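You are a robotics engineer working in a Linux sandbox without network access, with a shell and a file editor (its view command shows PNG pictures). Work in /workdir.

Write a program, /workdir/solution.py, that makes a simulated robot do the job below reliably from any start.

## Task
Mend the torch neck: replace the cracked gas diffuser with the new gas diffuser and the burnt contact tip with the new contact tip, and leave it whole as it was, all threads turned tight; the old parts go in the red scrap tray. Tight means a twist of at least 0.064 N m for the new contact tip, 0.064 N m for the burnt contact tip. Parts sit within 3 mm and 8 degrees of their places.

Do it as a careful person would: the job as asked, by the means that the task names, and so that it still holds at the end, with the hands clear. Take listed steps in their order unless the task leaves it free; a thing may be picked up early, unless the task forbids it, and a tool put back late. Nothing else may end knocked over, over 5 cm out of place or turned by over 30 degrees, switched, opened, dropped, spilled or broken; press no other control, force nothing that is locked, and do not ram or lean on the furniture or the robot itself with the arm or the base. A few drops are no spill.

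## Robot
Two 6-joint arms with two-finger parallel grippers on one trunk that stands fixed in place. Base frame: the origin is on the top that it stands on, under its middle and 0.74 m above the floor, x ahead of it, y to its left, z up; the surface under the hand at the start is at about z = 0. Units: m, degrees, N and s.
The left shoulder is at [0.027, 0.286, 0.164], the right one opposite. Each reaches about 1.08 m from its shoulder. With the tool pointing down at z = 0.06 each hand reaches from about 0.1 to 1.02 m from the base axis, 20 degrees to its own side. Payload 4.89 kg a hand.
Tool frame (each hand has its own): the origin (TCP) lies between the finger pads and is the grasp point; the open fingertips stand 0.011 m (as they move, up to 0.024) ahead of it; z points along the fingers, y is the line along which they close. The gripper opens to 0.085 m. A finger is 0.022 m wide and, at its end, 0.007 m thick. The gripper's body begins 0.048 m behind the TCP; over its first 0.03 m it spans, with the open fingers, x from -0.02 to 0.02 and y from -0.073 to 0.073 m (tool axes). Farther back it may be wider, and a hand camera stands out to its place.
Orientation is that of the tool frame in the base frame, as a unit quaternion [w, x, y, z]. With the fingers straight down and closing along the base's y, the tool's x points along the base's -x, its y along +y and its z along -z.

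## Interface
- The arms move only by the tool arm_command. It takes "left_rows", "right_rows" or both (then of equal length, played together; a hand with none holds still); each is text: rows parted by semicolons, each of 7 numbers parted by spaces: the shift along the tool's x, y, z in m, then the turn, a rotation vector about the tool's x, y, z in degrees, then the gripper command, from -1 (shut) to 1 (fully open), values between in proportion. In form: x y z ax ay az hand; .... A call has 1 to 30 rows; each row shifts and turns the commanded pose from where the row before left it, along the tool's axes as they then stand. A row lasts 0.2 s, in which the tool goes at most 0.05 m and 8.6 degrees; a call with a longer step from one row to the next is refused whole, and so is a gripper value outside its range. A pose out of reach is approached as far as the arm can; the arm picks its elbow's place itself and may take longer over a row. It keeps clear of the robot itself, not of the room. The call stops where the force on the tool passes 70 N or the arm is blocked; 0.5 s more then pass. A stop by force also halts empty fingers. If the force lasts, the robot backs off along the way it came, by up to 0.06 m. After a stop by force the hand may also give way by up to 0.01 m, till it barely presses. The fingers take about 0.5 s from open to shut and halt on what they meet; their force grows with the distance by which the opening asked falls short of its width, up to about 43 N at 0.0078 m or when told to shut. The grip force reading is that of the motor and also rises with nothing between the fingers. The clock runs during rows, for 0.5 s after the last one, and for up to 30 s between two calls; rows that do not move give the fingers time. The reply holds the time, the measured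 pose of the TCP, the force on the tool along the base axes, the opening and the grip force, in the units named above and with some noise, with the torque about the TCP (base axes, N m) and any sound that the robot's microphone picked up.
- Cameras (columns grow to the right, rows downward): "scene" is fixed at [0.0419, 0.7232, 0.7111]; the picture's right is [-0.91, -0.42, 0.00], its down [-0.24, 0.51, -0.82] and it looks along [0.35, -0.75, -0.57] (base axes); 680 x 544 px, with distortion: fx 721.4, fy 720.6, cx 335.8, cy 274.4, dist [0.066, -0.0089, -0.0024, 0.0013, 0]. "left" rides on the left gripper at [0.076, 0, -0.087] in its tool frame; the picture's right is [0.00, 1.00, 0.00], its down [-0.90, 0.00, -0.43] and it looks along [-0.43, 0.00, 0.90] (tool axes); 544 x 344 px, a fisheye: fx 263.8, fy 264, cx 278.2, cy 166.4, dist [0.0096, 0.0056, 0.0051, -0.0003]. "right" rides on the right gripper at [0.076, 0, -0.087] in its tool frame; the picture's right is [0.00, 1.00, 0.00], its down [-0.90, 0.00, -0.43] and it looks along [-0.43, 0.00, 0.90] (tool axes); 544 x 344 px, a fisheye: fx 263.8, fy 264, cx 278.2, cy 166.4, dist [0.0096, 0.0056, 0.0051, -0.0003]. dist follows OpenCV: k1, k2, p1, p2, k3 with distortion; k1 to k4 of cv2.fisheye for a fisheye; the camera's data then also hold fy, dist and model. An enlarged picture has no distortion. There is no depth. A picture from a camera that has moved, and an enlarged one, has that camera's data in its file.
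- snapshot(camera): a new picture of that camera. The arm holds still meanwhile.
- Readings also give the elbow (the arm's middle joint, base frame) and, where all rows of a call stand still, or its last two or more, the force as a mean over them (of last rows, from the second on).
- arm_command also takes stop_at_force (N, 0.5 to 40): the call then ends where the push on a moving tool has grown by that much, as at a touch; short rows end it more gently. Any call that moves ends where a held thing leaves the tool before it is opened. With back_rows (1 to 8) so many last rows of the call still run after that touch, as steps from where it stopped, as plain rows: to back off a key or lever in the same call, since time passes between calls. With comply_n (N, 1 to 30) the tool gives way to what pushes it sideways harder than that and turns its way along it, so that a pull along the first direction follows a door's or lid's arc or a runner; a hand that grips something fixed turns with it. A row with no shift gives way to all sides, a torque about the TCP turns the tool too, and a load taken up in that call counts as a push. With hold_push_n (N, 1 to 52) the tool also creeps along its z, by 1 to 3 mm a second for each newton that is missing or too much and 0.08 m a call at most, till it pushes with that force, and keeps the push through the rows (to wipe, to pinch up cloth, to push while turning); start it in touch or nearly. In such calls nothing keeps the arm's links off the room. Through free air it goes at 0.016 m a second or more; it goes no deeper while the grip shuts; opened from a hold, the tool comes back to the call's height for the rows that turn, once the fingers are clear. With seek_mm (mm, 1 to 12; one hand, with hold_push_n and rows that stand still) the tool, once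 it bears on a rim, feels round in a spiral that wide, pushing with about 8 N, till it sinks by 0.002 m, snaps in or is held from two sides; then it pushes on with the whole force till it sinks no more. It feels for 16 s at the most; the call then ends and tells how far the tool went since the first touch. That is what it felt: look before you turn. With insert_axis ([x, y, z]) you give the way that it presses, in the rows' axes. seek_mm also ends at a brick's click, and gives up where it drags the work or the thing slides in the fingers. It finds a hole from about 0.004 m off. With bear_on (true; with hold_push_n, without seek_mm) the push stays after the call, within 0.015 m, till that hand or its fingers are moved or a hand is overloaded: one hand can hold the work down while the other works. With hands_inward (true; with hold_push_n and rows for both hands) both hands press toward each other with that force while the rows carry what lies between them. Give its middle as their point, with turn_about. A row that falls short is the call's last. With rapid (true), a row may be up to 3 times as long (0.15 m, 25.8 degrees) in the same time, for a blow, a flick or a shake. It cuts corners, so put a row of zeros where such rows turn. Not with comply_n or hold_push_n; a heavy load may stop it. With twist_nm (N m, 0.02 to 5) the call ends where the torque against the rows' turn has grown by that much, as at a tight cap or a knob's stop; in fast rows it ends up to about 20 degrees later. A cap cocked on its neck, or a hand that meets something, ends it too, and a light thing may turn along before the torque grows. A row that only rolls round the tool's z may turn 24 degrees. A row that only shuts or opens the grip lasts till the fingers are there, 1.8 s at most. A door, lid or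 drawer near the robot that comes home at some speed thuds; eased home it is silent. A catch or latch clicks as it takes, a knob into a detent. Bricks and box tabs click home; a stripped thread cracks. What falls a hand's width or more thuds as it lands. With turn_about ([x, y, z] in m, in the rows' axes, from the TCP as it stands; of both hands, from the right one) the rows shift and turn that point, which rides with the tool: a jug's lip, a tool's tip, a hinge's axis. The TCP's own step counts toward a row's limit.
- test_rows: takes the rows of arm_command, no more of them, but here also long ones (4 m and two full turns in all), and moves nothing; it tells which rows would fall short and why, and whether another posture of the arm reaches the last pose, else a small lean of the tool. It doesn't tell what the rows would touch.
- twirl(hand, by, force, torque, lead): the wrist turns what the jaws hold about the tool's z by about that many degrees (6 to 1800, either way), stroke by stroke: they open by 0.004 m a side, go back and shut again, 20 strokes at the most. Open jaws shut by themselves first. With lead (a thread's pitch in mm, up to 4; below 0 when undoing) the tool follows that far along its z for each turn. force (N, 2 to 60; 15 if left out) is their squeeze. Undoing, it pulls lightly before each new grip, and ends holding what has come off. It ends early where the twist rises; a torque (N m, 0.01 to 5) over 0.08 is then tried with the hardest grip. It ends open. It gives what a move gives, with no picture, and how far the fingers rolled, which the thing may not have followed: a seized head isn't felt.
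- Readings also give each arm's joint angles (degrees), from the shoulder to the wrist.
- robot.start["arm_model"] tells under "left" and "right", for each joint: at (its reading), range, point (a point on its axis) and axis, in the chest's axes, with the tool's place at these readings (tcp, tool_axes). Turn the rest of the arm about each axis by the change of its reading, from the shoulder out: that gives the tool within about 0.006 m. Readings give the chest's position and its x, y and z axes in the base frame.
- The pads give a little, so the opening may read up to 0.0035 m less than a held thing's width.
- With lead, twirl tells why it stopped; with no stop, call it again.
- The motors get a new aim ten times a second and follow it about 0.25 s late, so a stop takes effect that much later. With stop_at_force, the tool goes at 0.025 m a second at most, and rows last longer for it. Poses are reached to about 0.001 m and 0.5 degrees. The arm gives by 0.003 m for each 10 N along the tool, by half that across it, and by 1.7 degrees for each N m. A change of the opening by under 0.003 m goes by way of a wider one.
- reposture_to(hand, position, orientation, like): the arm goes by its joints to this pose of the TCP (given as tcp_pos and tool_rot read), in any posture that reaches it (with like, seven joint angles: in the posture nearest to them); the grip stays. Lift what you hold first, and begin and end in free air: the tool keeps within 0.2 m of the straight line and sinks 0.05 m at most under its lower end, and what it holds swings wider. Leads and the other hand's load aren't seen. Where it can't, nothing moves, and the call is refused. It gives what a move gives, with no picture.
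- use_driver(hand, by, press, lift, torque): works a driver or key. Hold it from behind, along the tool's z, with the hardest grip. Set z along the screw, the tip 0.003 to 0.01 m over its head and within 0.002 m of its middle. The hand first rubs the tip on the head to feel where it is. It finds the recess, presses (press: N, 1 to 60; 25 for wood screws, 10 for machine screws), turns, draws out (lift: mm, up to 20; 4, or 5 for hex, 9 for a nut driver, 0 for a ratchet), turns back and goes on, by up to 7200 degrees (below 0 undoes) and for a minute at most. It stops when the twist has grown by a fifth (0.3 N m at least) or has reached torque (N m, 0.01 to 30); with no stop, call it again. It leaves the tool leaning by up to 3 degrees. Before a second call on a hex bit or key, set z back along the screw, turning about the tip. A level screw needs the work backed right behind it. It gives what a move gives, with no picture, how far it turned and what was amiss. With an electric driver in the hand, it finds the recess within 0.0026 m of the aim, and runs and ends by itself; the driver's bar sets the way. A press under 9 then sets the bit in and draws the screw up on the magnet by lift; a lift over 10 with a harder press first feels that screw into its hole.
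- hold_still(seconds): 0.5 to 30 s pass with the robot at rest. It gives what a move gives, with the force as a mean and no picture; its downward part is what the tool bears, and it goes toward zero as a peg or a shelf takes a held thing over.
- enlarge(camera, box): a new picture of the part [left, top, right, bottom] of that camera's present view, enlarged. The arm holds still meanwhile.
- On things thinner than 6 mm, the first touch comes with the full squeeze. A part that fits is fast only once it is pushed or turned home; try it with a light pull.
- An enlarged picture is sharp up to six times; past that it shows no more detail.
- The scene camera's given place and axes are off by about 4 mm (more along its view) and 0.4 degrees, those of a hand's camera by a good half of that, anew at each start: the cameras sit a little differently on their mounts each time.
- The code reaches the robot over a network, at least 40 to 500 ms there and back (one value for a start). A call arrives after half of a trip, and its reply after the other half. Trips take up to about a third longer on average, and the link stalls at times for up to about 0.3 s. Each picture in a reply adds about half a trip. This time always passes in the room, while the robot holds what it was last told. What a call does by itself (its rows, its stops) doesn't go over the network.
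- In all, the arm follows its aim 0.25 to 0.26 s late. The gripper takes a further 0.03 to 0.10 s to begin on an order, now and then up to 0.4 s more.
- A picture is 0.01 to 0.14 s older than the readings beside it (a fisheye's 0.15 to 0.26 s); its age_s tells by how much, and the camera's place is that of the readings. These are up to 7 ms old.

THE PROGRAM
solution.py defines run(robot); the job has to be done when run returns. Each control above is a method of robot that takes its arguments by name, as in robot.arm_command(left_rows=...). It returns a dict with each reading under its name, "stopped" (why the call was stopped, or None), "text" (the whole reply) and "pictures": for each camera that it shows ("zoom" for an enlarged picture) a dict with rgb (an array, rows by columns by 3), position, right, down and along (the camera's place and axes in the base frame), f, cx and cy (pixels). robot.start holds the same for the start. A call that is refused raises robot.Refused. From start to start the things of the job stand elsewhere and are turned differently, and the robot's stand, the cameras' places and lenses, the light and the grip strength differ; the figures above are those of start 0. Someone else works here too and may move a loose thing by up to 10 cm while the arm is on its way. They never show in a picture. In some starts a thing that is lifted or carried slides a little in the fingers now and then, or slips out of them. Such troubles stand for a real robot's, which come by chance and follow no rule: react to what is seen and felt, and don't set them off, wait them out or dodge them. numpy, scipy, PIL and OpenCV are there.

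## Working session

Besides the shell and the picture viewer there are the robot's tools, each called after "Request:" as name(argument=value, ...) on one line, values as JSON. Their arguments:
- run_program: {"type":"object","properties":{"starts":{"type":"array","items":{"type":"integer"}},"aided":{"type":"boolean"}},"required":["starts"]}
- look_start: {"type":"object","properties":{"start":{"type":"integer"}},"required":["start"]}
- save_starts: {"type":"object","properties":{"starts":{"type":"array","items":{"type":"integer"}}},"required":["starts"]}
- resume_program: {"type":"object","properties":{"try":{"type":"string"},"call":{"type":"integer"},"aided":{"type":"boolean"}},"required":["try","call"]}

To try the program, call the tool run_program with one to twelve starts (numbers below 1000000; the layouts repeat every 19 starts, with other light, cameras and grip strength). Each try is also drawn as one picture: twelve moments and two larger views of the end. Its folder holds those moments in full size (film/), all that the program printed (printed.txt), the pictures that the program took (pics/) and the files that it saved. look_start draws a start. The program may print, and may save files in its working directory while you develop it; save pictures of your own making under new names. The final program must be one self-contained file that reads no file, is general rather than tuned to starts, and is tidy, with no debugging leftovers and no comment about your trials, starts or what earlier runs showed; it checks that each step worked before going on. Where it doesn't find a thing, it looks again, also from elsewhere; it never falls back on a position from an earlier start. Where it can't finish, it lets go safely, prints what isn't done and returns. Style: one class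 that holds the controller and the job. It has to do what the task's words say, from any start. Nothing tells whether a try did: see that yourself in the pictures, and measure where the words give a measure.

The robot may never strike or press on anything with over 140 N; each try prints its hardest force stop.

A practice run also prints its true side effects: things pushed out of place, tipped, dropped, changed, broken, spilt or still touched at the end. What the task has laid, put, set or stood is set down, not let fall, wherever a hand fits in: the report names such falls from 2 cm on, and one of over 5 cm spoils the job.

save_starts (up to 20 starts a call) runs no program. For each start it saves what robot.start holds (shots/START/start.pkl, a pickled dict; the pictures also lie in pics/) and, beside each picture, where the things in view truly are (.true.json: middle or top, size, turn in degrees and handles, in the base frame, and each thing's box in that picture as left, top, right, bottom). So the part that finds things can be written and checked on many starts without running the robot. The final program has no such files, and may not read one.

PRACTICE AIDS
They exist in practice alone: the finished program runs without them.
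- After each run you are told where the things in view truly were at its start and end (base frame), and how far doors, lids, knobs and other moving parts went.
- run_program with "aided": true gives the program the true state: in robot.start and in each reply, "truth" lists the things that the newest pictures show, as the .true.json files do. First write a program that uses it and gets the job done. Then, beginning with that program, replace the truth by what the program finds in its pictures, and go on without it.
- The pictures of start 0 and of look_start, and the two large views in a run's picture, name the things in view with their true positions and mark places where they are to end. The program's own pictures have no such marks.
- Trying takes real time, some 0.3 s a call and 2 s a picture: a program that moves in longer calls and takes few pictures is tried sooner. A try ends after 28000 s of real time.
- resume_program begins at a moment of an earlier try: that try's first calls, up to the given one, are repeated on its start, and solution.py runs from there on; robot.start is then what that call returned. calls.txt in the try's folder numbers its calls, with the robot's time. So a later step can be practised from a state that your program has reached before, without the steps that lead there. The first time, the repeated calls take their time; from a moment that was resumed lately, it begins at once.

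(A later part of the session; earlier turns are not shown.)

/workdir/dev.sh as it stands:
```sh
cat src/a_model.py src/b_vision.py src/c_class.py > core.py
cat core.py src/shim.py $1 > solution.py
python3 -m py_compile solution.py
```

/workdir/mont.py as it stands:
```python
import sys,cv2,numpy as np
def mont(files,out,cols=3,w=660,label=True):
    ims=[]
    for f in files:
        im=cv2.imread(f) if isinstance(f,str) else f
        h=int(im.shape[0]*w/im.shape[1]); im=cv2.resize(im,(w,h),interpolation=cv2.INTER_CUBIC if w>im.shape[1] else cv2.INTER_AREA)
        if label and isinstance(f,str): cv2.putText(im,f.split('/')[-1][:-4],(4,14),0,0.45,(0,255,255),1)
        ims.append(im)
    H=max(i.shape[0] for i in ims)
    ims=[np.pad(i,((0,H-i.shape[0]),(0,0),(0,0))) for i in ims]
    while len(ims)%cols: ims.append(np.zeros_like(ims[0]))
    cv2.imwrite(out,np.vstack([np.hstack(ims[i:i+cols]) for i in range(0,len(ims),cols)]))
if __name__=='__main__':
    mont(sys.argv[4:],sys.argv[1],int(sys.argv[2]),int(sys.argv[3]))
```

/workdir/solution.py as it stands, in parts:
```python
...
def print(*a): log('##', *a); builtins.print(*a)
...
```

```bash
cd /workdir; grep -h "HOLD" runs/034_start*/out.txt | grep -v "burnt\|cracked" | awk '{print}' | sed 's/   HOLD //' | sort | cut -c1-100 | awk 'NR%2==0' | head -50; grep -h "twirl" runs/034_start*/out.txt | grep fit_tip | cut -c1-200 | head -14
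```

```text
gas nozzle True [-0.0 0.0 13.7] -> [-1.4 -0.0 13.7] skew 0.2
gas nozzle True [-0.1 -0.0 13.8] -> [-0.5 -0.5 13.8] skew 0.0
gas nozzle True [-0.1 -0.0 14.3] -> [-1.1 1.0 14.3] skew 0.1
gas nozzle True [-0.1 0.0 14.1] -> [-0.1 0.4 14.1] skew 0.1
gas nozzle True [-0.4 -0.0 13.3] -> [-0.8 0.8 13.3] skew 0.1
gas nozzle True [-5.8 -0.0 14.0] -> [-6.8 -0.2 14.0] skew 12.0
gas nozzle True [-6.5 0.0 13.8] -> [-6.6 -0.2 13.8] skew 0.2
gas nozzle True [-7.1 0.0 13.1] -> [-7.5 0.3 13.1] skew 48.1
gas nozzle True [0.0 -0.0 14.0] -> [-0.7 0.6 14.0] skew 0.0
gas nozzle True [0.1 -0.0 14.0] -> [-0.2 0.1 14.0] skew 0.3
gas nozzle True [0.1 0.0 14.1] -> [-0.4 0.9 14.1] skew 0.0
gas nozzle True [0.2 0.0 13.2] -> [-0.3 0.4 13.2] skew 0.4
gas nozzle True [0.4 -0.0 13.8] -> [-0.5 0.3 13.8] skew 0.2
gas nozzle True [5.1 -0.0 13.7] -> [4.8 -0.6 13.7] skew 35.8
gas nozzle True [5.2 0.0 13.8] -> [4.3 -0.7 13.8] skew 12.1
gas nozzle True [6.6 -0.0 13.4] -> [5.7 -0.1 13.4] skew 0.0
new contact tip True [-0.2 -0.0 14.0] -> [-1.0 0.5 14.0] skew 0.0
new contact tip True [-0.3 0.0 15.0] -> [-2.1 0.2 15.0] skew 0.1
new contact tip True [-0.4 0.0 14.6] -> [0.3 0.1 16.7] skew 0.1
new contact tip True [-2.8 -0.0 16.6] -> [-2.6 -0.0 16.6] skew 48.0
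new contact tip True [-3.3 0.0 15.6] -> [-3.8 -0.5 15.6] skew 36.1
new contact tip True [-5.1 0.0 14.5] -> [-5.9 0.0 14.5] skew 11.8
new contact tip True [-5.5 0.0 13.7] -> [-5.0 -0.5 13.7] skew 0.2
new contact tip True [0.1 -0.0 14.6] -> [-0.6 0.2 14.6] skew 0.2
new contact tip True [0.8 0.0 14.8] -> [0.9 -0.6 14.8] skew 0.2
new contact tip True [1.1 0.0 13.8] -> [2.5 0.5 13.8] skew 0.0
new contact tip True [4.5 -0.0 15.0] -> [3.8 -0.1 15.0] skew 12.0
new contact tip True [5.1 -0.0 19.3] -> [4.8 -0.1 19.3] skew 47.8
new gas diffuser True [-0.1 0.0 18.2] -> [-0.4 0.2 18.2] skew 0.1
new gas diffuser True [-0.1 0.0 18.9] -> [0.3 0.3 18.9] skew 0.1
new gas diffuser True [-0.5 0.0 18.3] -> [-1.0 0.5 18.3] skew 0.1
new gas diffuser True [-4.8 -0.0 18.0] -> [-4.6 0.2 18.0] skew 11.8
new gas diffuser True [-5.6 -0.0 17.7] -> [-4.4 -0.4 17.7] skew 0.1
new gas diffuser True [-5.8 -0.0 17.9] -> [-5.5 -0.3 17.9] skew 24.0
new gas diffuser True [-6.5 -0.0 18.2] -> [-6.1 -0.3 18.2] skew 48.0
new gas diffuser True [0.1 -0.0 17.8] -> [0.4 -0.5 17.8] skew 0.0
new gas diffuser True [3.9 0.0 23.0] -> [3.6 -0.0 23.0] skew 24.0
new gas diffuser True [5.6 -0.0 18.5] -> [4.8 1.2 18.5] skew 0.1
191 460 fit_tip/twirl [274.8 -50.4 182.7] h-107 l1 F [-0.2 0.1 -0.6] Tz 0.00 w 19.2    1070.0 
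192 481 fit_tip/twirl [275.2 -50.0 182.6] h81 l0 F [-0.1 -0.6 -0.4] Tz 0.03 w 19.2  the twist at the wrist rose to the torque asked for  42.0 
194 465 fit_tip/twirl [175.0 100.5 183.3] h-88 l1 F [-0.9 -0.3 0.2] Tz -0.01 w 19.2    1070.0 
195 486 fit_tip/twirl [175.3 100.0 183.0] h25 l0 F [-0.3 0.2 -0.2] Tz -0.01 w 19.9  the twist at the wrist rose to the torque asked for  63.0 
222 486 fit_tip/twirl [225.2 0.2 184.2] h-99 l0 F [0.2 -0.8 -0.5] Tz 0.01 w 19.2    1070.0 
223 507 fit_tip/twirl [224.9 0.2 183.3] h89 l0 F [-0.2 -0.6 0.0] Tz -0.01 w 19.2  the twist at the wrist rose to the torque asked for  41.0 
215 518 fit_tip/twirl [275.1 0.1 184.9] h-104 l1 F [-0.1 -0.4 0.3] Tz 0.00 w 19.0    1070.0 
216 539 fit_tip/twirl [275.0 0.1 184.5] h84 l1 F [-0.2 0.5 -0.5] Tz 0.02 w 20.0  the twist at the wrist rose to the torque asked for  41.0 
212 566 fit_tip/twirl [275.0 99.8 184.1] h-96 l1 F [-0.8 0.2 -0.1] Tz -0.02 w 19.3    1070.0 
213 588 fit_tip/twirl [275.0 99.8 183.8] h91 l0 F [0.1 -0.4 0.4] Tz -0.01 w 19.6  the twist at the wrist rose to the torque asked for  41.0 
214 522 fit_tip/twirl [275.0 99.9 184.5] h-97 l0 F [0.5 -0.8 0.4] Tz 0.02 w 19.5    890.0 
215 555 fit_tip/twirl [275.0 99.9 184.0] h90 l0 F [0.6 0.1 -0.8] Tz 0.02 w 19.9  the twist at the wrist rose to the torque asked for  208.0 
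197 457 fit_tip/twirl [275.2 50.2 184.9] h-100 l1 F [0.4 -0.6 0.2] Tz 0.05 w 18.9    1070.0 
198 478 fit_tip/twirl [275.0 50.2 184.2] h89 l1 F [0.2 -0.8 1.1] Tz 0.00 w 19.5  the twist at the wrist rose to the torque asked for  41.0 
```

```bash
cd /workdir; sh dev.sh; cp core.py solution.py; rm -rf src_035; cp -r src src_035; python3 -m py_compile solution.py; python3 - <<'E'
import ast,re,collections
src=open('solution.py').read(); t=ast.parse(src)
names=collections.Counter(re.findall(r'[A-Za-z_]\w*',src))
for n in ast.walk(t):
    if isinstance(n,ast.FunctionDef) and names[n.name]<2 and n.name not in('__init__','run'): print('unused def',n.name)
    if isinstance(n,ast.Name) and isinstance(n.ctx,ast.Store) and names[n.id]<2: print('unused name',n.id)
print('classes',[n.name for n in ast.walk(t) if isinstance(n,ast.ClassDef)],'longest line',max(map(len,src.split('\n'))),'lines',src.count('\n'))
E
grep -n "truth\|open(\|pickle\|print(\|imwrite\|^import\|^from" solution.py; grep -n "#" solution.py | cut -c1-130; md5sum solution.py
```

```text
classes ['TorchMender'] longest line 120 lines 1314
6:from collections import namedtuple
7:from itertools import product
8:from types import SimpleNamespace
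10:import cv2
11:import numpy as np
12:from scipy.spatial.distance import cdist
13:from scipy.spatial.transform import Rotation
1287:                print("Trouble:", trouble)
1304:        print("Not done: " + "; ".join(name for name, _ in steps) if steps else "The torch neck is mended.")
18:# ---------------------------------------------------------------------------------- the things
20:# A turned part in its own frame (z along its axis from its foot, mm): outer and inner profile and
21:# the circles that show as edges, all as (z, radius); its hexagon as (z low, z high, across flats);
22:# its width between the fingers; the height at which it is gripped, and how far ahead of the TCP
23:# that point then lies; the height of its foot over the torch's collar when it is home.
41:# Colours as log ratios to the table's (red to green, blue to green, brightness), and their spread.
68:# The larger things, each in its own frame on the table. Probes are points that have the colour (1)
69:# or lack it (-1); the body is a set of balls (x, y, z, radius) that the hand keeps off.
94:# ----------------------------------------------------------------------------------- the robot
132:# ------------------------------------------------------------------------------------ geometry
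343:# -------------------------------------------------------------------------------------- vision
626:# ---------------------------------------------------------------------- the controller and the job
648:    # Moving
709:    # Planning
821:    # Seeing
1000:    # Handling
1208:    # The job
5923901b34cbcc44d748d5435eb192d7  solution.py
```

Request:
run_program(starts=[400,401,402,403,404,405,406,407,408,409,410,411], aided=false)

```text
start 400: the program ran to its end; ended at 546 s after 213 calls; force stops 0; side effects: none; picture: runs/035_start400/film.png
truly, at the start (base frame, m): new gas diffuser middle [0.347, 0.031, 0.011], turned 159.0 degrees; new contact tip middle [0.104, 0.135, 0.019], turned -149.0 degrees; gas nozzle middle [0.275, -0.05, 0.152], turned -90.0 degrees; burnt contact tip middle [0.275, -0.05, 0.169], turned -90.0 degrees; red scrap tray top [0.368, -0.273, 0.004], turned -79.0 degrees; leaflet middle [0.51, 0.03, 0.133], turned -95.0 degrees
truly, at the end (base frame, m): new gas diffuser middle [0.275, -0.05, 0.146], turned -83.0 degrees; new contact tip middle [0.275, -0.05, 0.169], turned 22.0 degrees; gas nozzle middle [0.275, -0.05, 0.151], turned -90.0 degrees; cracked gas diffuser middle [0.363, -0.253, 0.015], turned 175.0 degrees; burnt contact tip middle [0.373, -0.295, 0.023], turned -89.0 degrees; red scrap tray top [0.368, -0.273, 0.004], turned -79.0 degrees; leaflet middle [0.51, 0.03, 0.133], turned -95.0 degrees; red scrap tray middle [0.368, -0.273, 0.013], turned -79.0 degrees
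The torch neck is mended.

start 401: the program ran to its end; ended at 595 s after 218 calls; force stops 0; side effects: none; picture: runs/035_start401/film.png
truly, at the start (base frame, m): new gas diffuser middle [0.208, 0.117, 0.011], turned 135.0 degrees; new contact tip middle [0.094, 0.065, 0.019], turned 76.0 degrees; gas nozzle middle [0.225, 0.05, 0.152], turned -90.0 degrees; burnt contact tip middle [0.225, 0.05, 0.169], turned -90.0 degrees; red scrap tray top [0.095, -0.163, 0.004], turned -119.0 degrees; leaflet middle [0.476, -0.009, 0.133], turned -92.0 degrees
truly, at the end (base frame, m): new gas diffuser middle [0.225, 0.05, 0.146], turned -120.0 degrees; new contact tip middle [0.225, 0.05, 0.169], turned -145.0 degrees; gas nozzle middle [0.225, 0.05, 0.151], turned -84.0 degrees; cracked gas diffuser middle [0.086, -0.185, 0.015], turned -95.0 degrees; burnt contact tip middle [0.113, -0.132, 0.01], turned 173.0 degrees; red scrap tray top [0.096, -0.163, 0.004], turned -119.0 degrees; leaflet middle [0.476, -0.009, 0.133], turned -92.0 degrees
The torch neck is mended.

start 402: the program ran to its end; ended at 537 s after 225 calls; force stops 0; side effects: none; picture: runs/035_start402/film.png
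truly, at the start (base frame, m): new gas diffuser middle [0.15, -0.001, 0.011], turned 121.0 degrees; new contact tip middle [0.222, 0.025, 0.019], turned -84.0 degrees; gas nozzle middle [0.225, -0.05, 0.152], turned -90.0 degrees; burnt contact tip middle [0.225, -0.05, 0.169], turned -90.0 degrees; red scrap tray top [0.257, -0.312, 0.004], turned -83.0 degrees; leaflet middle [0.434, 0.012, 0.133], turned -93.0 degrees
truly, at the end (base frame, m): new gas diffuser middle [0.225, -0.05, 0.146], turned -134.0 degrees; new contact tip middle [0.225, -0.05, 0.169], turned -154.0 degrees; gas nozzle middle [0.225, -0.05, 0.151], turned -90.0 degrees; cracked gas diffuser middle [0.246, -0.302, 0.015], turned -93.0 degrees; burnt contact tip middle [0.271, -0.329, 0.01], turned 121.0 degrees; red scrap tray top [0.257, -0.312, 0.004], turned -83.0 degrees; leaflet middle [0.434, 0.012, 0.133], turned -93.0 degrees; red scrap tray middle [0.257, -0.312, 0.013], turned -83.0 degrees
The torch neck is mended.

start 403: the program ran to its end; ended at 550 s after 228 calls; force stops 0; side effects: none; picture: runs/035_start403/film.png
truly, at the start (base frame, m): new gas diffuser middle [0.25, 0.054, 0.019], turned -6.0 degrees; new contact tip middle [0.197, 0.15, 0.019], turned 133.0 degrees; gas nozzle middle [0.275, 0.05, 0.152], turned -90.0 degrees; burnt contact tip middle [0.275, 0.05, 0.169], turned -90.0 degrees; red scrap tray top [0.162, -0.199, 0.004], turned -80.0 degrees; leaflet middle [0.49, 0.085, 0.133], turned -97.0 degrees
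truly, at the end (base frame, m): new gas diffuser middle [0.275, 0.05, 0.146], turned 97.0 degrees; new contact tip middle [0.275, 0.05, 0.169], turned -90.0 degrees; gas nozzle middle [0.275, 0.05, 0.151], turned -90.0 degrees; cracked gas diffuser middle [0.165, -0.232, 0.015], turned -93.0 degrees; burnt contact tip middle [0.16, -0.164, 0.01], turned -152.0 degrees; red scrap tray top [0.162, -0.199, 0.004], turned -80.0 degrees; red scrap tray middle [0.162, -0.199, 0.013], turned -80.0 degrees
The torch neck is mended.

start 404: the program ran to its end; ended at 533 s after 223 calls; force stops 0; side effects: none; picture: runs/035_start404/film.png
truly, at the start (base frame, m): new gas diffuser middle [0.153, 0.123, 0.011], turned 33.0 degrees; new contact tip middle [0.117, 0.147, 0.019], turned 88.0 degrees; gas nozzle middle [0.225, 0.0, 0.152], turned -90.0 degrees; burnt contact tip middle [0.225, 0.0, 0.169], turned -90.0 degrees; red scrap tray top [0.158, -0.256, 0.004], turned -74.0 degrees; leaflet middle [0.513, 0.014, 0.133], turned -94.0 degrees; electrode carton middle [0.64, 0.47, 0.02], turned -86.0 degrees
truly, at the end (base frame, m): new gas diffuser middle [0.225, 0.0, 0.146], turned 94.0 degrees; new contact tip middle [0.225, 0.0, 0.169], turned -149.0 degrees; gas nozzle middle [0.225, 0.0, 0.151], turned -93.0 degrees; cracked gas diffuser middle [0.164, -0.286, 0.015], turned -58.0 degrees; burnt contact tip middle [0.158, -0.219, 0.01], turned 176.0 degrees; red scrap tray top [0.158, -0.256, 0.004], turned -74.0 degrees; leaflet middle [0.513, 0.014, 0.133], turned -94.0 degrees; red scrap tray middle [0.158, -0.256, 0.013], turned -74.0 degrees
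The torch neck is mended.

start 405: the program ran to its end; ended at 546 s after 221 calls; force stops 0; side effects: none; picture: runs/035_start405/film.png
truly, at the start (base frame, m): new gas diffuser middle [0.341, 0.187, 0.011], turned -33.0 degrees; new contact tip middle [0.127, -0.059, 0.019], turned 65.0 degrees; gas nozzle middle [0.275, 0.0, 0.152], turned -90.0 degrees; burnt contact tip middle [0.275, 0.0, 0.169], turned -90.0 degrees; red scrap tray top [0.236, -0.235, 0.004], turned -112.0 degrees; leaflet middle [0.552, -0.1, 0.133], turned -85.0 degrees
truly, at the end (base frame, m): new gas diffuser middle [0.275, 0.0, 0.146], turned 27.0 degrees; new contact tip middle [0.275, 0.0, 0.169], turned -94.0 degrees; gas nozzle middle [0.275, 0.0, 0.151], turned -84.0 degrees; cracked gas diffuser middle [0.225, -0.259, 0.015], turned -90.0 degrees; burnt contact tip middle [0.257, -0.205, 0.01], turned 149.0 degrees; red scrap tray top [0.236, -0.235, 0.004], turned -112.0 degrees; leaflet middle [0.552, -0.1, 0.133], turned -85.0 degrees; red scrap tray middle [0.236, -0.235, 0.013], turned -112.0 degrees
The torch neck is mended.

start 406: the program ran to its end; ended at 592 s after 222 calls; force stops 0; side effects: none; picture: runs/035_start406/film.png
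truly, at the start (base frame, m): new gas diffuser middle [0.204, 0.135, 0.011], turned 137.0 degrees; new contact tip middle [0.346, -0.016, 0.019], turned 102.0 degrees; gas nozzle middle [0.275, 0.0, 0.152], turned -90.0 degrees; burnt contact tip middle [0.275, 0.0, 0.169], turned -90.0 degrees; red scrap tray top [0.22, -0.206, 0.004], turned -113.0 degrees; leaflet middle [0.539, -0.132, 0.133], turned -70.0 degrees
truly, at the end (base frame, m): new gas diffuser middle [0.275, 0.0, 0.146], turned 154.0 degrees; new contact tip middle [0.275, 0.0, 0.169], turned -94.0 degrees; gas nozzle middle [0.275, 0.0, 0.151], turned -86.0 degrees; cracked gas diffuser middle [0.209, -0.231, 0.015], turned -84.0 degrees; burnt contact tip middle [0.227, -0.165, 0.01], turned -142.0 degrees; red scrap tray top [0.22, -0.206, 0.004], turned -113.0 degrees; leaflet middle [0.539, -0.132, 0.133], turned -70.0 degrees; red scrap tray middle [0.22, -0.206, 0.013], turned -113.0 degrees
The torch neck is mended.

start 407: the program ran to its end; ended at 631 s after 238 calls; force stops 0; side effects: none; picture: runs/035_start407/film.png
truly, at the start (base frame, m): new gas diffuser middle [0.261, 0.148, 0.023], turned -99.0 degrees; new contact tip middle [0.277, 0.067, 0.019], turned 77.0 degrees; gas nozzle middle [0.275, 0.0, 0.152], turned -90.0 degrees; burnt contact tip middle [0.275, 0.0, 0.169], turned -90.0 degrees; red scrap tray top [0.213, -0.243, 0.004], turned -98.0 degrees; leaflet middle [0.572, 0.023, 0.133], turned -109.0 degrees
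truly, at the end (base frame, m): new gas diffuser middle [0.275, 0.0, 0.146], turned -142.0 degrees; new contact tip middle [0.275, 0.0, 0.169], turned 146.0 degrees; gas nozzle middle [0.275, 0.0, 0.151], turned -90.0 degrees; cracked gas diffuser middle [0.208, -0.268, 0.015], turned -90.0 degrees; burnt contact tip middle [0.228, -0.211, 0.01], turned -16.0 degrees; red scrap tray top [0.213, -0.243, 0.004], turned -98.0 degrees; red scrap tray middle [0.213, -0.243, 0.013], turned -98.0 degrees
The torch neck is mended.

start 408: the program ran to its end; ended at 517 s after 221 calls; force stops 0; side effects: none; picture: runs/035_start408/film.png
truly, at the start (base frame, m): new gas diffuser middle [0.364, 0.126, 0.011], turned -11.0 degrees; new contact tip middle [0.391, 0.079, 0.019], turned -173.0 degrees; gas nozzle middle [0.275, 0.1, 0.152], turned -90.0 degrees; burnt contact tip middle [0.275, 0.1, 0.169], turned -90.0 degrees; red scrap tray top [0.313, -0.139, 0.004], turned -104.0 degrees; leaflet middle [0.63, 0.109, 0.133], turned -93.0 degrees
truly, at the end (base frame, m): new gas diffuser middle [0.275, 0.1, 0.146], turned -98.0 degrees; new contact tip middle [0.275, 0.1, 0.169], turned -41.0 degrees; gas nozzle middle [0.275, 0.1, 0.151], turned -90.0 degrees; cracked gas diffuser middle [0.317, -0.12, 0.015], turned 179.0 degrees; burnt contact tip middle [0.307, -0.16, 0.023], turned -119.0 degrees; red scrap tray top [0.313, -0.139, 0.004], turned -104.0 degrees; red scrap tray middle [0.313, -0.139, 0.013], turned -104.0 degrees
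The torch neck is mended.

start 409: the program ran to its end; ended at 598 s after 266 calls; force stops 0; side effects: none; picture: runs/035_start409/film.png
truly, at the start (base frame, m): new gas diffuser middle [0.165, 0.044, 0.009], turned -89.0 degrees; new contact tip middle [0.041, 0.242, 0.019], turned -141.0 degrees; gas nozzle middle [0.225, 0.05, 0.152], turned -90.0 degrees; burnt contact tip middle [0.225, 0.05, 0.169], turned -90.0 degrees; red scrap tray top [0.248, -0.223, 0.004], turned -116.0 degrees; leaflet middle [0.564, 0.011, 0.133], turned -72.0 degrees; red scrap tray middle [0.248, -0.223, 0.013], turned -116.0 degrees
truly, at the end (base frame, m): new gas diffuser middle [0.225, 0.05, 0.146], turned -128.0 degrees; new contact tip middle [0.225, 0.05, 0.169], turned 35.0 degrees; gas nozzle middle [0.225, 0.05, 0.151], turned -90.0 degrees; cracked gas diffuser middle [0.237, -0.245, 0.015], turned -87.0 degrees; burnt contact tip middle [0.263, -0.191, 0.01], turned 153.0 degrees; red scrap tray top [0.248, -0.223, 0.004], turned -116.0 degrees; red scrap tray middle [0.248, -0.223, 0.013], turned -116.0 degrees
The torch neck is mended.

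start 410: the program ran to its end; ended at 585 s after 211 calls; force stops 0; side effects: none; picture: runs/035_start410/film.png
truly, at the start (base frame, m): new gas diffuser middle [0.116, 0.081, 0.011], turned -80.0 degrees; new contact tip middle [0.26, 0.28, 0.019], turned 49.0 degrees; gas nozzle middle [0.225, -0.05, 0.152], turned -90.0 degrees; burnt contact tip middle [0.225, -0.05, 0.169], turned -90.0 degrees; red scrap tray top [0.35, -0.265, 0.004], turned -97.0 degrees; leaflet middle [0.445, 0.072, 0.133], turned -100.0 degrees; red scrap tray middle [0.35, -0.265, 0.013], turned -97.0 degrees
truly, at the end (base frame, m): new gas diffuser middle [0.225, -0.05, 0.146], turned -19.0 degrees; new contact tip middle [0.225, -0.05, 0.169], turned -153.0 degrees; gas nozzle middle [0.225, -0.05, 0.151], turned -116.0 degrees; cracked gas diffuser middle [0.353, -0.244, 0.015], turned -30.0 degrees; burnt contact tip middle [0.346, -0.284, 0.023], turned -123.0 degrees; red scrap tray top [0.35, -0.265, 0.004], turned -97.0 degrees; leaflet middle [0.445, 0.072, 0.133], turned -100.0 degrees; red scrap tray middle [0.35, -0.265, 0.013], turned -97.0 degrees
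The torch neck is mended.

start 411: the program ran to its end; ended at 603 s after 223 calls; force stops 0; side effects: none; picture: runs/035_start411/film.png
truly, at the start (base frame, m): new gas diffuser middle [0.357, 0.124, 0.011], turned 76.0 degrees; new contact tip middle [0.202, -0.008, 0.019], turned 136.0 degrees; gas nozzle middle [0.275, 0.0, 0.152], turned -90.0 degrees; burnt contact tip middle [0.275, 0.0, 0.169], turned -90.0 degrees; red scrap tray top [0.137, -0.166, 0.004], turned -62.0 degrees; leaflet middle [0.605, -0.114, 0.133], turned -78.0 degrees; electrode carton middle [0.69, 0.47, 0.02], turned -86.0 degrees
truly, at the end (base frame, m): new gas diffuser middle [0.275, 0.0, 0.146], turned 14.0 degrees; new contact tip middle [0.275, 0.0, 0.169], turned -34.0 degrees; gas nozzle middle [0.275, 0.0, 0.151], turned -91.0 degrees; cracked gas diffuser middle [0.15, -0.184, 0.015], turned -59.0 degrees; burnt contact tip middle [0.119, -0.134, 0.01], turned -147.0 degrees; red scrap tray top [0.137, -0.166, 0.004], turned -62.0 degrees; red scrap tray middle [0.137, -0.166, 0.013], turned -62.0 degrees
The torch neck is mended.
```

Request:
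run_program(starts=[412,413,414,415,416,417,418,71825,250319,488807,730046,911203], aided=false)

```text
start 412: the program ran to its end; ended at 518 s after 219 calls; force stops 0; side effects: none; picture: runs/036_start412/film.png
truly, at the start (base frame, m): new gas diffuser middle [0.343, 0.128, 0.011], turned -116.0 degrees; new contact tip middle [0.299, 0.056, 0.019], turned -122.0 degrees; gas nozzle middle [0.275, -0.05, 0.152], turned -90.0 degrees; burnt contact tip middle [0.275, -0.05, 0.169], turned -90.0 degrees; red scrap tray top [0.208, -0.29, 0.004], turned -113.0 degrees; leaflet middle [0.516, -0.101, 0.133], turned -92.0 degrees
truly, at the end (base frame, m): new gas diffuser middle [0.275, -0.05, 0.146], turned -53.0 degrees; new contact tip middle [0.275, -0.05, 0.169], turned -38.0 degrees; gas nozzle middle [0.275, -0.05, 0.151], turned -91.0 degrees; cracked gas diffuser middle [0.195, -0.318, 0.015], turned -90.0 degrees; burnt contact tip middle [0.23, -0.26, 0.01], turned 140.0 degrees; red scrap tray top [0.208, -0.29, 0.004], turned -113.0 degrees; leaflet middle [0.516, -0.101, 0.133], turned -92.0 degrees; red scrap tray middle [0.208, -0.29, 0.013], turned -113.0 degrees
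The torch neck is mended.

start 413: the program ran to its end; ended at 549 s after 219 calls; force stops 0; side effects: none; picture: runs/036_start413/film.png
truly, at the start (base frame, m): new gas diffuser middle [0.066, 0.163, 0.011], turned -98.0 degrees; new contact tip middle [0.275, 0.309, 0.019], turned -56.0 degrees; gas nozzle middle [0.175, 0.1, 0.152], turned -90.0 degrees; burnt contact tip middle [0.175, 0.1, 0.169], turned -90.0 degrees; red scrap tray top [0.308, 0.104, 0.004], turned 91.0 degrees; leaflet middle [0.519, 0.116, 0.133], turned -104.0 degrees; red scrap tray middle [0.308, 0.104, 0.013], turned 91.0 degrees
truly, at the end (base frame, m): new contact tip middle [0.175, 0.1, 0.169], turned 102.0 degrees; gas nozzle middle [0.175, 0.1, 0.151], turned -86.0 degrees; cracked gas diffuser middle [0.309, 0.123, 0.015], turned -37.0 degrees; burnt contact tip middle [0.31, 0.08, 0.023], turned -76.0 degrees; red scrap tray top [0.308, 0.104, 0.004], turned 91.0 degrees
The torch neck is mended.

start 414: the program ran to its end; ended at 523 s after 221 calls; force stops 0; side effects: none; picture: runs/036_start414/film.png
truly, at the start (base frame, m): new gas diffuser middle [0.208, 0.181, 0.023], turned 38.0 degrees; new contact tip middle [0.305, 0.082, 0.019], turned -149.0 degrees; gas nozzle middle [0.225, 0.0, 0.152], turned -90.0 degrees; burnt contact tip middle [0.225, 0.0, 0.169], turned -90.0 degrees; red scrap tray top [0.238, -0.224, 0.004], turned -61.0 degrees; leaflet middle [0.534, -0.067, 0.133], turned -108.0 degrees
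truly, at the end (base frame, m): new gas diffuser middle [0.225, 0.0, 0.146], turned 8.0 degrees; new contact tip middle [0.225, 0.0, 0.169], turned -28.0 degrees; gas nozzle middle [0.225, 0.0, 0.151], turned -90.0 degrees; cracked gas diffuser middle [0.228, -0.204, 0.015], turned -89.0 degrees; burnt contact tip middle [0.251, -0.245, 0.023], turned -89.0 degrees; red scrap tray top [0.238, -0.224, 0.004], turned -61.0 degrees; leaflet middle [0.534, -0.067, 0.133], turned -108.0 degrees; red scrap tray middle [0.238, -0.224, 0.013], turned -61.0 degrees
The torch neck is mended.

start 415: the program ran to its end; ended at 545 s after 224 calls; force stops 0; side effects: none; picture: runs/036_start415/film.png
truly, at the start (base frame, m): new gas diffuser middle [0.323, 0.259, 0.011], turned -143.0 degrees; new contact tip middle [0.167, -0.029, 0.019], turned -54.0 degrees; gas nozzle middle [0.275, 0.0, 0.152], turned -90.0 degrees; burnt contact tip middle [0.275, 0.0, 0.169], turned -90.0 degrees; red scrap tray top [0.19, -0.264, 0.004], turned -107.0 degrees; leaflet middle [0.513, 0.023, 0.133], turned -93.0 degrees
truly, at the end (base frame, m): new gas diffuser middle [0.275, 0.0, 0.146], turned -157.0 degrees; new contact tip middle [0.275, 0.0, 0.169], turned 86.0 degrees; gas nozzle middle [0.275, 0.0, 0.151], turned -90.0 degrees; cracked gas diffuser middle [0.176, -0.295, 0.015], turned -87.0 degrees; burnt contact tip middle [0.205, -0.227, 0.01], turned 108.0 degrees; red scrap tray top [0.19, -0.264, 0.004], turned -107.0 degrees; leaflet middle [0.513, 0.023, 0.133], turned -93.0 degrees; red scrap tray middle [0.19, -0.264, 0.013], turned -107.0 degrees
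The torch neck is mended.

start 416: the program ran to its end; ended at 519 s after 217 calls; force stops 0; side effects: none; picture: runs/036_start416/film.png
truly, at the start (base frame, m): new gas diffuser middle [0.191, 0.173, 0.011], turned -61.0 degrees; new contact tip middle [0.301, 0.176, 0.019], turned -173.0 degrees; gas nozzle middle [0.275, 0.1, 0.152], turned -90.0 degrees; burnt contact tip middle [0.275, 0.1, 0.169], turned -90.0 degrees; red scrap tray top [0.284, -0.167, 0.004], turned -68.0 degrees; leaflet middle [0.501, 0.155, 0.133], turned -96.0 degrees
truly, at the end (base frame, m): new gas diffuser middle [0.275, 0.1, 0.146], turned -59.0 degrees; new contact tip middle [0.275, 0.1, 0.169], turned -86.0 degrees; gas nozzle middle [0.275, 0.1, 0.151], turned -90.0 degrees; cracked gas diffuser middle [0.277, -0.147, 0.015], turned -28.0 degrees; burnt contact tip middle [0.294, -0.187, 0.023], turned -90.0 degrees; red scrap tray top [0.284, -0.167, 0.004], turned -68.0 degrees; red scrap tray middle [0.284, -0.167, 0.013], turned -68.0 degrees
The torch neck is mended.

start 417: the program ran to its end; ended at 558 s after 212 calls; force stops 0; side effects: none; picture: runs/036_start417/film.png
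truly, at the start (base frame, m): new gas diffuser middle [0.296, 0.282, 0.023], turned -19.0 degrees; new contact tip middle [0.182, 0.068, 0.019], turned -155.0 degrees; gas nozzle middle [0.275, 0.1, 0.152], turned -90.0 degrees; burnt contact tip middle [0.275, 0.1, 0.169], turned -90.0 degrees; red scrap tray top [0.327, -0.125, 0.004], turned -61.0 degrees; leaflet middle [0.543, 0.046, 0.133], turned -93.0 degrees; red scrap tray middle [0.327, -0.125, 0.013], turned -61.0 degrees
truly, at the end (base frame, m): new gas diffuser middle [0.275, 0.1, 0.146], turned -78.0 degrees; new contact tip middle [0.275, 0.1, 0.169], turned 34.0 degrees; gas nozzle middle [0.275, 0.1, 0.151], turned -90.0 degrees; cracked gas diffuser middle [0.317, -0.105, 0.015], turned -34.0 degrees; burnt contact tip middle [0.338, -0.144, 0.023], turned -91.0 degrees; red scrap tray top [0.327, -0.125, 0.004], turned -61.0 degrees; red scrap tray middle [0.327, -0.125, 0.013], turned -61.0 degrees
The torch neck is mended.

start 418: the program ran to its end; ended at 555 s after 221 calls; force stops 0; side effects: none; picture: runs/036_start418/film.png
truly, at the start (base frame, m): new gas diffuser middle [0.372, 0.123, 0.011], turned 70.0 degrees; new contact tip middle [0.192, -0.014, 0.019], turned -63.0 degrees; gas nozzle middle [0.275, 0.05, 0.152], turned -90.0 degrees; burnt contact tip middle [0.275, 0.05, 0.169], turned -90.0 degrees; red scrap tray top [0.175, -0.141, 0.004], turned -63.0 degrees; leaflet middle [0.576, 0.067, 0.133], turned -107.0 degrees
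truly, at the end (base frame, m): new gas diffuser middle [0.275, 0.05, 0.146], turned 14.0 degrees; new contact tip middle [0.275, 0.05, 0.169], turned 150.0 degrees; gas nozzle middle [0.275, 0.05, 0.151], turned -89.0 degrees; cracked gas diffuser middle [0.182, -0.16, 0.015], turned -85.0 degrees; burnt contact tip middle [0.164, -0.121, 0.023], turned -89.0 degrees; red scrap tray top [0.175, -0.141, 0.004], turned -63.0 degrees; red scrap tray middle [0.175, -0.141, 0.013], turned -63.0 degrees
The torch neck is mended.

start 71825: the program ran to its end; ended at 548 s after 230 calls; force stops 0; side effects: none; picture: runs/036_start71825/film.png
truly, at the start (base frame, m): new gas diffuser middle [0.153, 0.123, 0.011], turned 33.0 degrees; new contact tip middle [0.117, 0.147, 0.019], turned 88.0 degrees; gas nozzle middle [0.225, 0.0, 0.152], turned -90.0 degrees; burnt contact tip middle [0.225, 0.0, 0.169], turned -90.0 degrees; red scrap tray top [0.158, -0.256, 0.004], turned -74.0 degrees; leaflet middle [0.513, 0.014, 0.133], turned -94.0 degrees
truly, at the end (base frame, m): new gas diffuser middle [0.225, 0.0, 0.146], turned 92.0 degrees; new contact tip middle [0.225, 0.0, 0.169], turned -149.0 degrees; gas nozzle middle [0.225, 0.0, 0.151], turned -90.0 degrees; cracked gas diffuser middle [0.164, -0.285, 0.015], turned -60.0 degrees; burnt contact tip middle [0.159, -0.223, 0.01], turned -25.0 degrees; red scrap tray top [0.158, -0.256, 0.004], turned -74.0 degrees; leaflet middle [0.513, 0.014, 0.133], turned -94.0 degrees; red scrap tray middle [0.158, -0.256, 0.013], turned -74.0 degrees
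The torch neck is mended.

start 250319: the program ran to its end; ended at 551 s after 214 calls; force stops 0; side effects: none; picture: runs/036_start250319/film.png
truly, at the start (base frame, m): new gas diffuser middle [0.343, 0.128, 0.011], turned -116.0 degrees; new contact tip middle [0.299, 0.056, 0.019], turned -122.0 degrees; gas nozzle middle [0.275, -0.05, 0.152], turned -90.0 degrees; burnt contact tip middle [0.275, -0.05, 0.169], turned -90.0 degrees; red scrap tray top [0.208, -0.29, 0.004], turned -113.0 degrees; leaflet middle [0.516, -0.101, 0.133], turned -92.0 degrees
truly, at the end (base frame, m): new gas diffuser middle [0.275, -0.05, 0.146], turned -53.0 degrees; new contact tip middle [0.275, -0.05, 0.169], turned -38.0 degrees; gas nozzle middle [0.275, -0.05, 0.151], turned -91.0 degrees; cracked gas diffuser middle [0.194, -0.317, 0.015], turned -89.0 degrees; burnt contact tip middle [0.231, -0.26, 0.01], turned -44.0 degrees; red scrap tray top [0.208, -0.29, 0.004], turned -113.0 degrees; leaflet middle [0.516, -0.101, 0.133], turned -92.0 degrees; red scrap tray middle [0.208, -0.29, 0.013], turned -113.0 degrees
The torch neck is mended.

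start 488807: the program ran to its end; ended at 529 s after 220 calls; force stops 0; side effects: none; picture: runs/036_start488807/film.png
truly, at the start (base frame, m): new gas diffuser middle [0.343, 0.128, 0.011], turned -115.0 degrees; new contact tip middle [0.299, 0.056, 0.019], turned -122.0 degrees; gas nozzle middle [0.275, -0.05, 0.152], turned -90.0 degrees; burnt contact tip middle [0.275, -0.05, 0.169], turned -90.0 degrees; red scrap tray top [0.208, -0.29, 0.004], turned -113.0 degrees; leaflet middle [0.516, -0.101, 0.133], turned -92.0 degrees
truly, at the end (base frame, m): new gas diffuser middle [0.275, -0.05, 0.146], turned -52.0 degrees; new contact tip middle [0.275, -0.05, 0.169], turned -38.0 degrees; gas nozzle middle [0.275, -0.05, 0.151], turned -90.0 degrees; cracked gas diffuser middle [0.198, -0.321, 0.015], turned -90.0 degrees; burnt contact tip middle [0.224, -0.263, 0.01], turned -25.0 degrees; red scrap tray top [0.208, -0.29, 0.004], turned -113.0 degrees; leaflet middle [0.516, -0.101, 0.133], turned -92.0 degrees; red scrap tray middle [0.208, -0.29, 0.013], turned -113.0 degrees
The torch neck is mended.

start 730046: the program ran to its end; ended at 590 s after 220 calls; force stops 0; side effects: none; picture: runs/036_start730046/film.png
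truly, at the start (base frame, m): new gas diffuser middle [0.364, 0.126, 0.011], turned -11.0 degrees; new contact tip middle [0.391, 0.079, 0.019], turned -173.0 degrees; gas nozzle middle [0.275, 0.1, 0.152], turned -90.0 degrees; burnt contact tip middle [0.275, 0.1, 0.169], turned -90.0 degrees; red scrap tray top [0.313, -0.139, 0.004], turned -104.0 degrees; leaflet middle [0.63, 0.109, 0.133], turned -93.0 degrees; red scrap tray middle [0.313, -0.139, 0.013], turned -104.0 degrees
truly, at the end (base frame, m): new gas diffuser middle [0.275, 0.1, 0.146], turned -98.0 degrees; new contact tip middle [0.275, 0.1, 0.169], turned -26.0 degrees; gas nozzle middle [0.275, 0.1, 0.151], turned -91.0 degrees; cracked gas diffuser middle [0.319, -0.118, 0.015], turned -150.0 degrees; burnt contact tip middle [0.31, -0.158, 0.023], turned -179.0 degrees; red scrap tray top [0.313, -0.139, 0.004], turned -104.0 degrees; red scrap tray middle [0.313, -0.139, 0.013], turned -104.0 degrees
The torch neck is mended.

start 911203: the program ran to its end; ended at 619 s after 221 calls; force stops 0; side effects: none; picture: runs/036_start911203/film.png
truly, at the start (base frame, m): new gas diffuser middle [0.347, 0.031, 0.011], turned 159.0 degrees; new contact tip middle [0.104, 0.135, 0.019], turned -149.0 degrees; gas nozzle middle [0.275, -0.05, 0.152], turned -90.0 degrees; burnt contact tip middle [0.275, -0.05, 0.169], turned -90.0 degrees; red scrap tray top [0.368, -0.273, 0.004], turned -79.0 degrees; leaflet middle [0.51, 0.03, 0.133], turned -95.0 degrees; red scrap tray middle [0.368, -0.273, 0.013], turned -79.0 degrees
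truly, at the end (base frame, m): new gas diffuser middle [0.275, -0.05, 0.146], turned -155.0 degrees; new contact tip middle [0.275, -0.05, 0.169], turned 7.0 degrees; gas nozzle middle [0.275, -0.05, 0.151], turned -91.0 degrees; cracked gas diffuser middle [0.364, -0.255, 0.015], turned -32.0 degrees; burnt contact tip middle [0.377, -0.294, 0.023], turned -88.0 degrees; red scrap tray top [0.368, -0.273, 0.004], turned -79.0 degrees; leaflet middle [0.51, 0.03, 0.133], turned -95.0 degrees; red scrap tray middle [0.368, -0.273, 0.013], turned -79.0 degrees
The torch neck is mended.
```

```bash
cd /workdir; md5sum solution.py runs/036_start413/solution.py; python3 - <<'E'
import glob,cv2
from mont import mont
F=sorted(glob.glob('runs/036_start413/pics/*.png')); print(len(F),[f.split('/')[-1] for f in F[-9:]])
mont([cv2.imread(f) for f in F[-8:]],'pics/a.png',4,380)
E
```

```text
5923901b34cbcc44d748d5435eb192d7  solution.py
5923901b34cbcc44d748d5435eb192d7  runs/036_start413/solution.py
30 ['143_zoom.png', '155_zoom.png', '166_zoom.png', '173_zoom.png', '185_zoom.png', '213_zoom.png', '218_zoom.png', '231_zoom.png', '250_zoom.png']
```

View /workdir/pics/a.png

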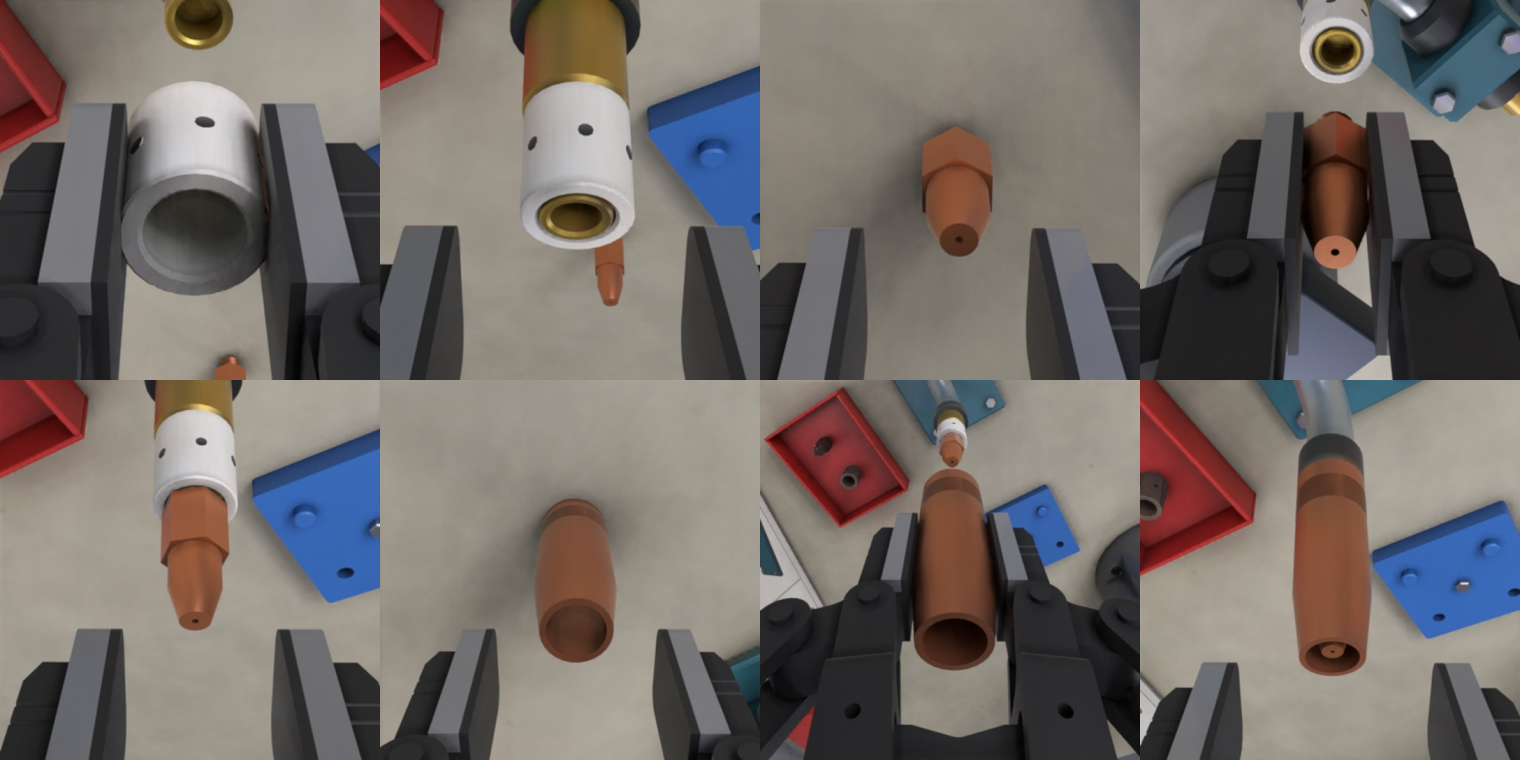

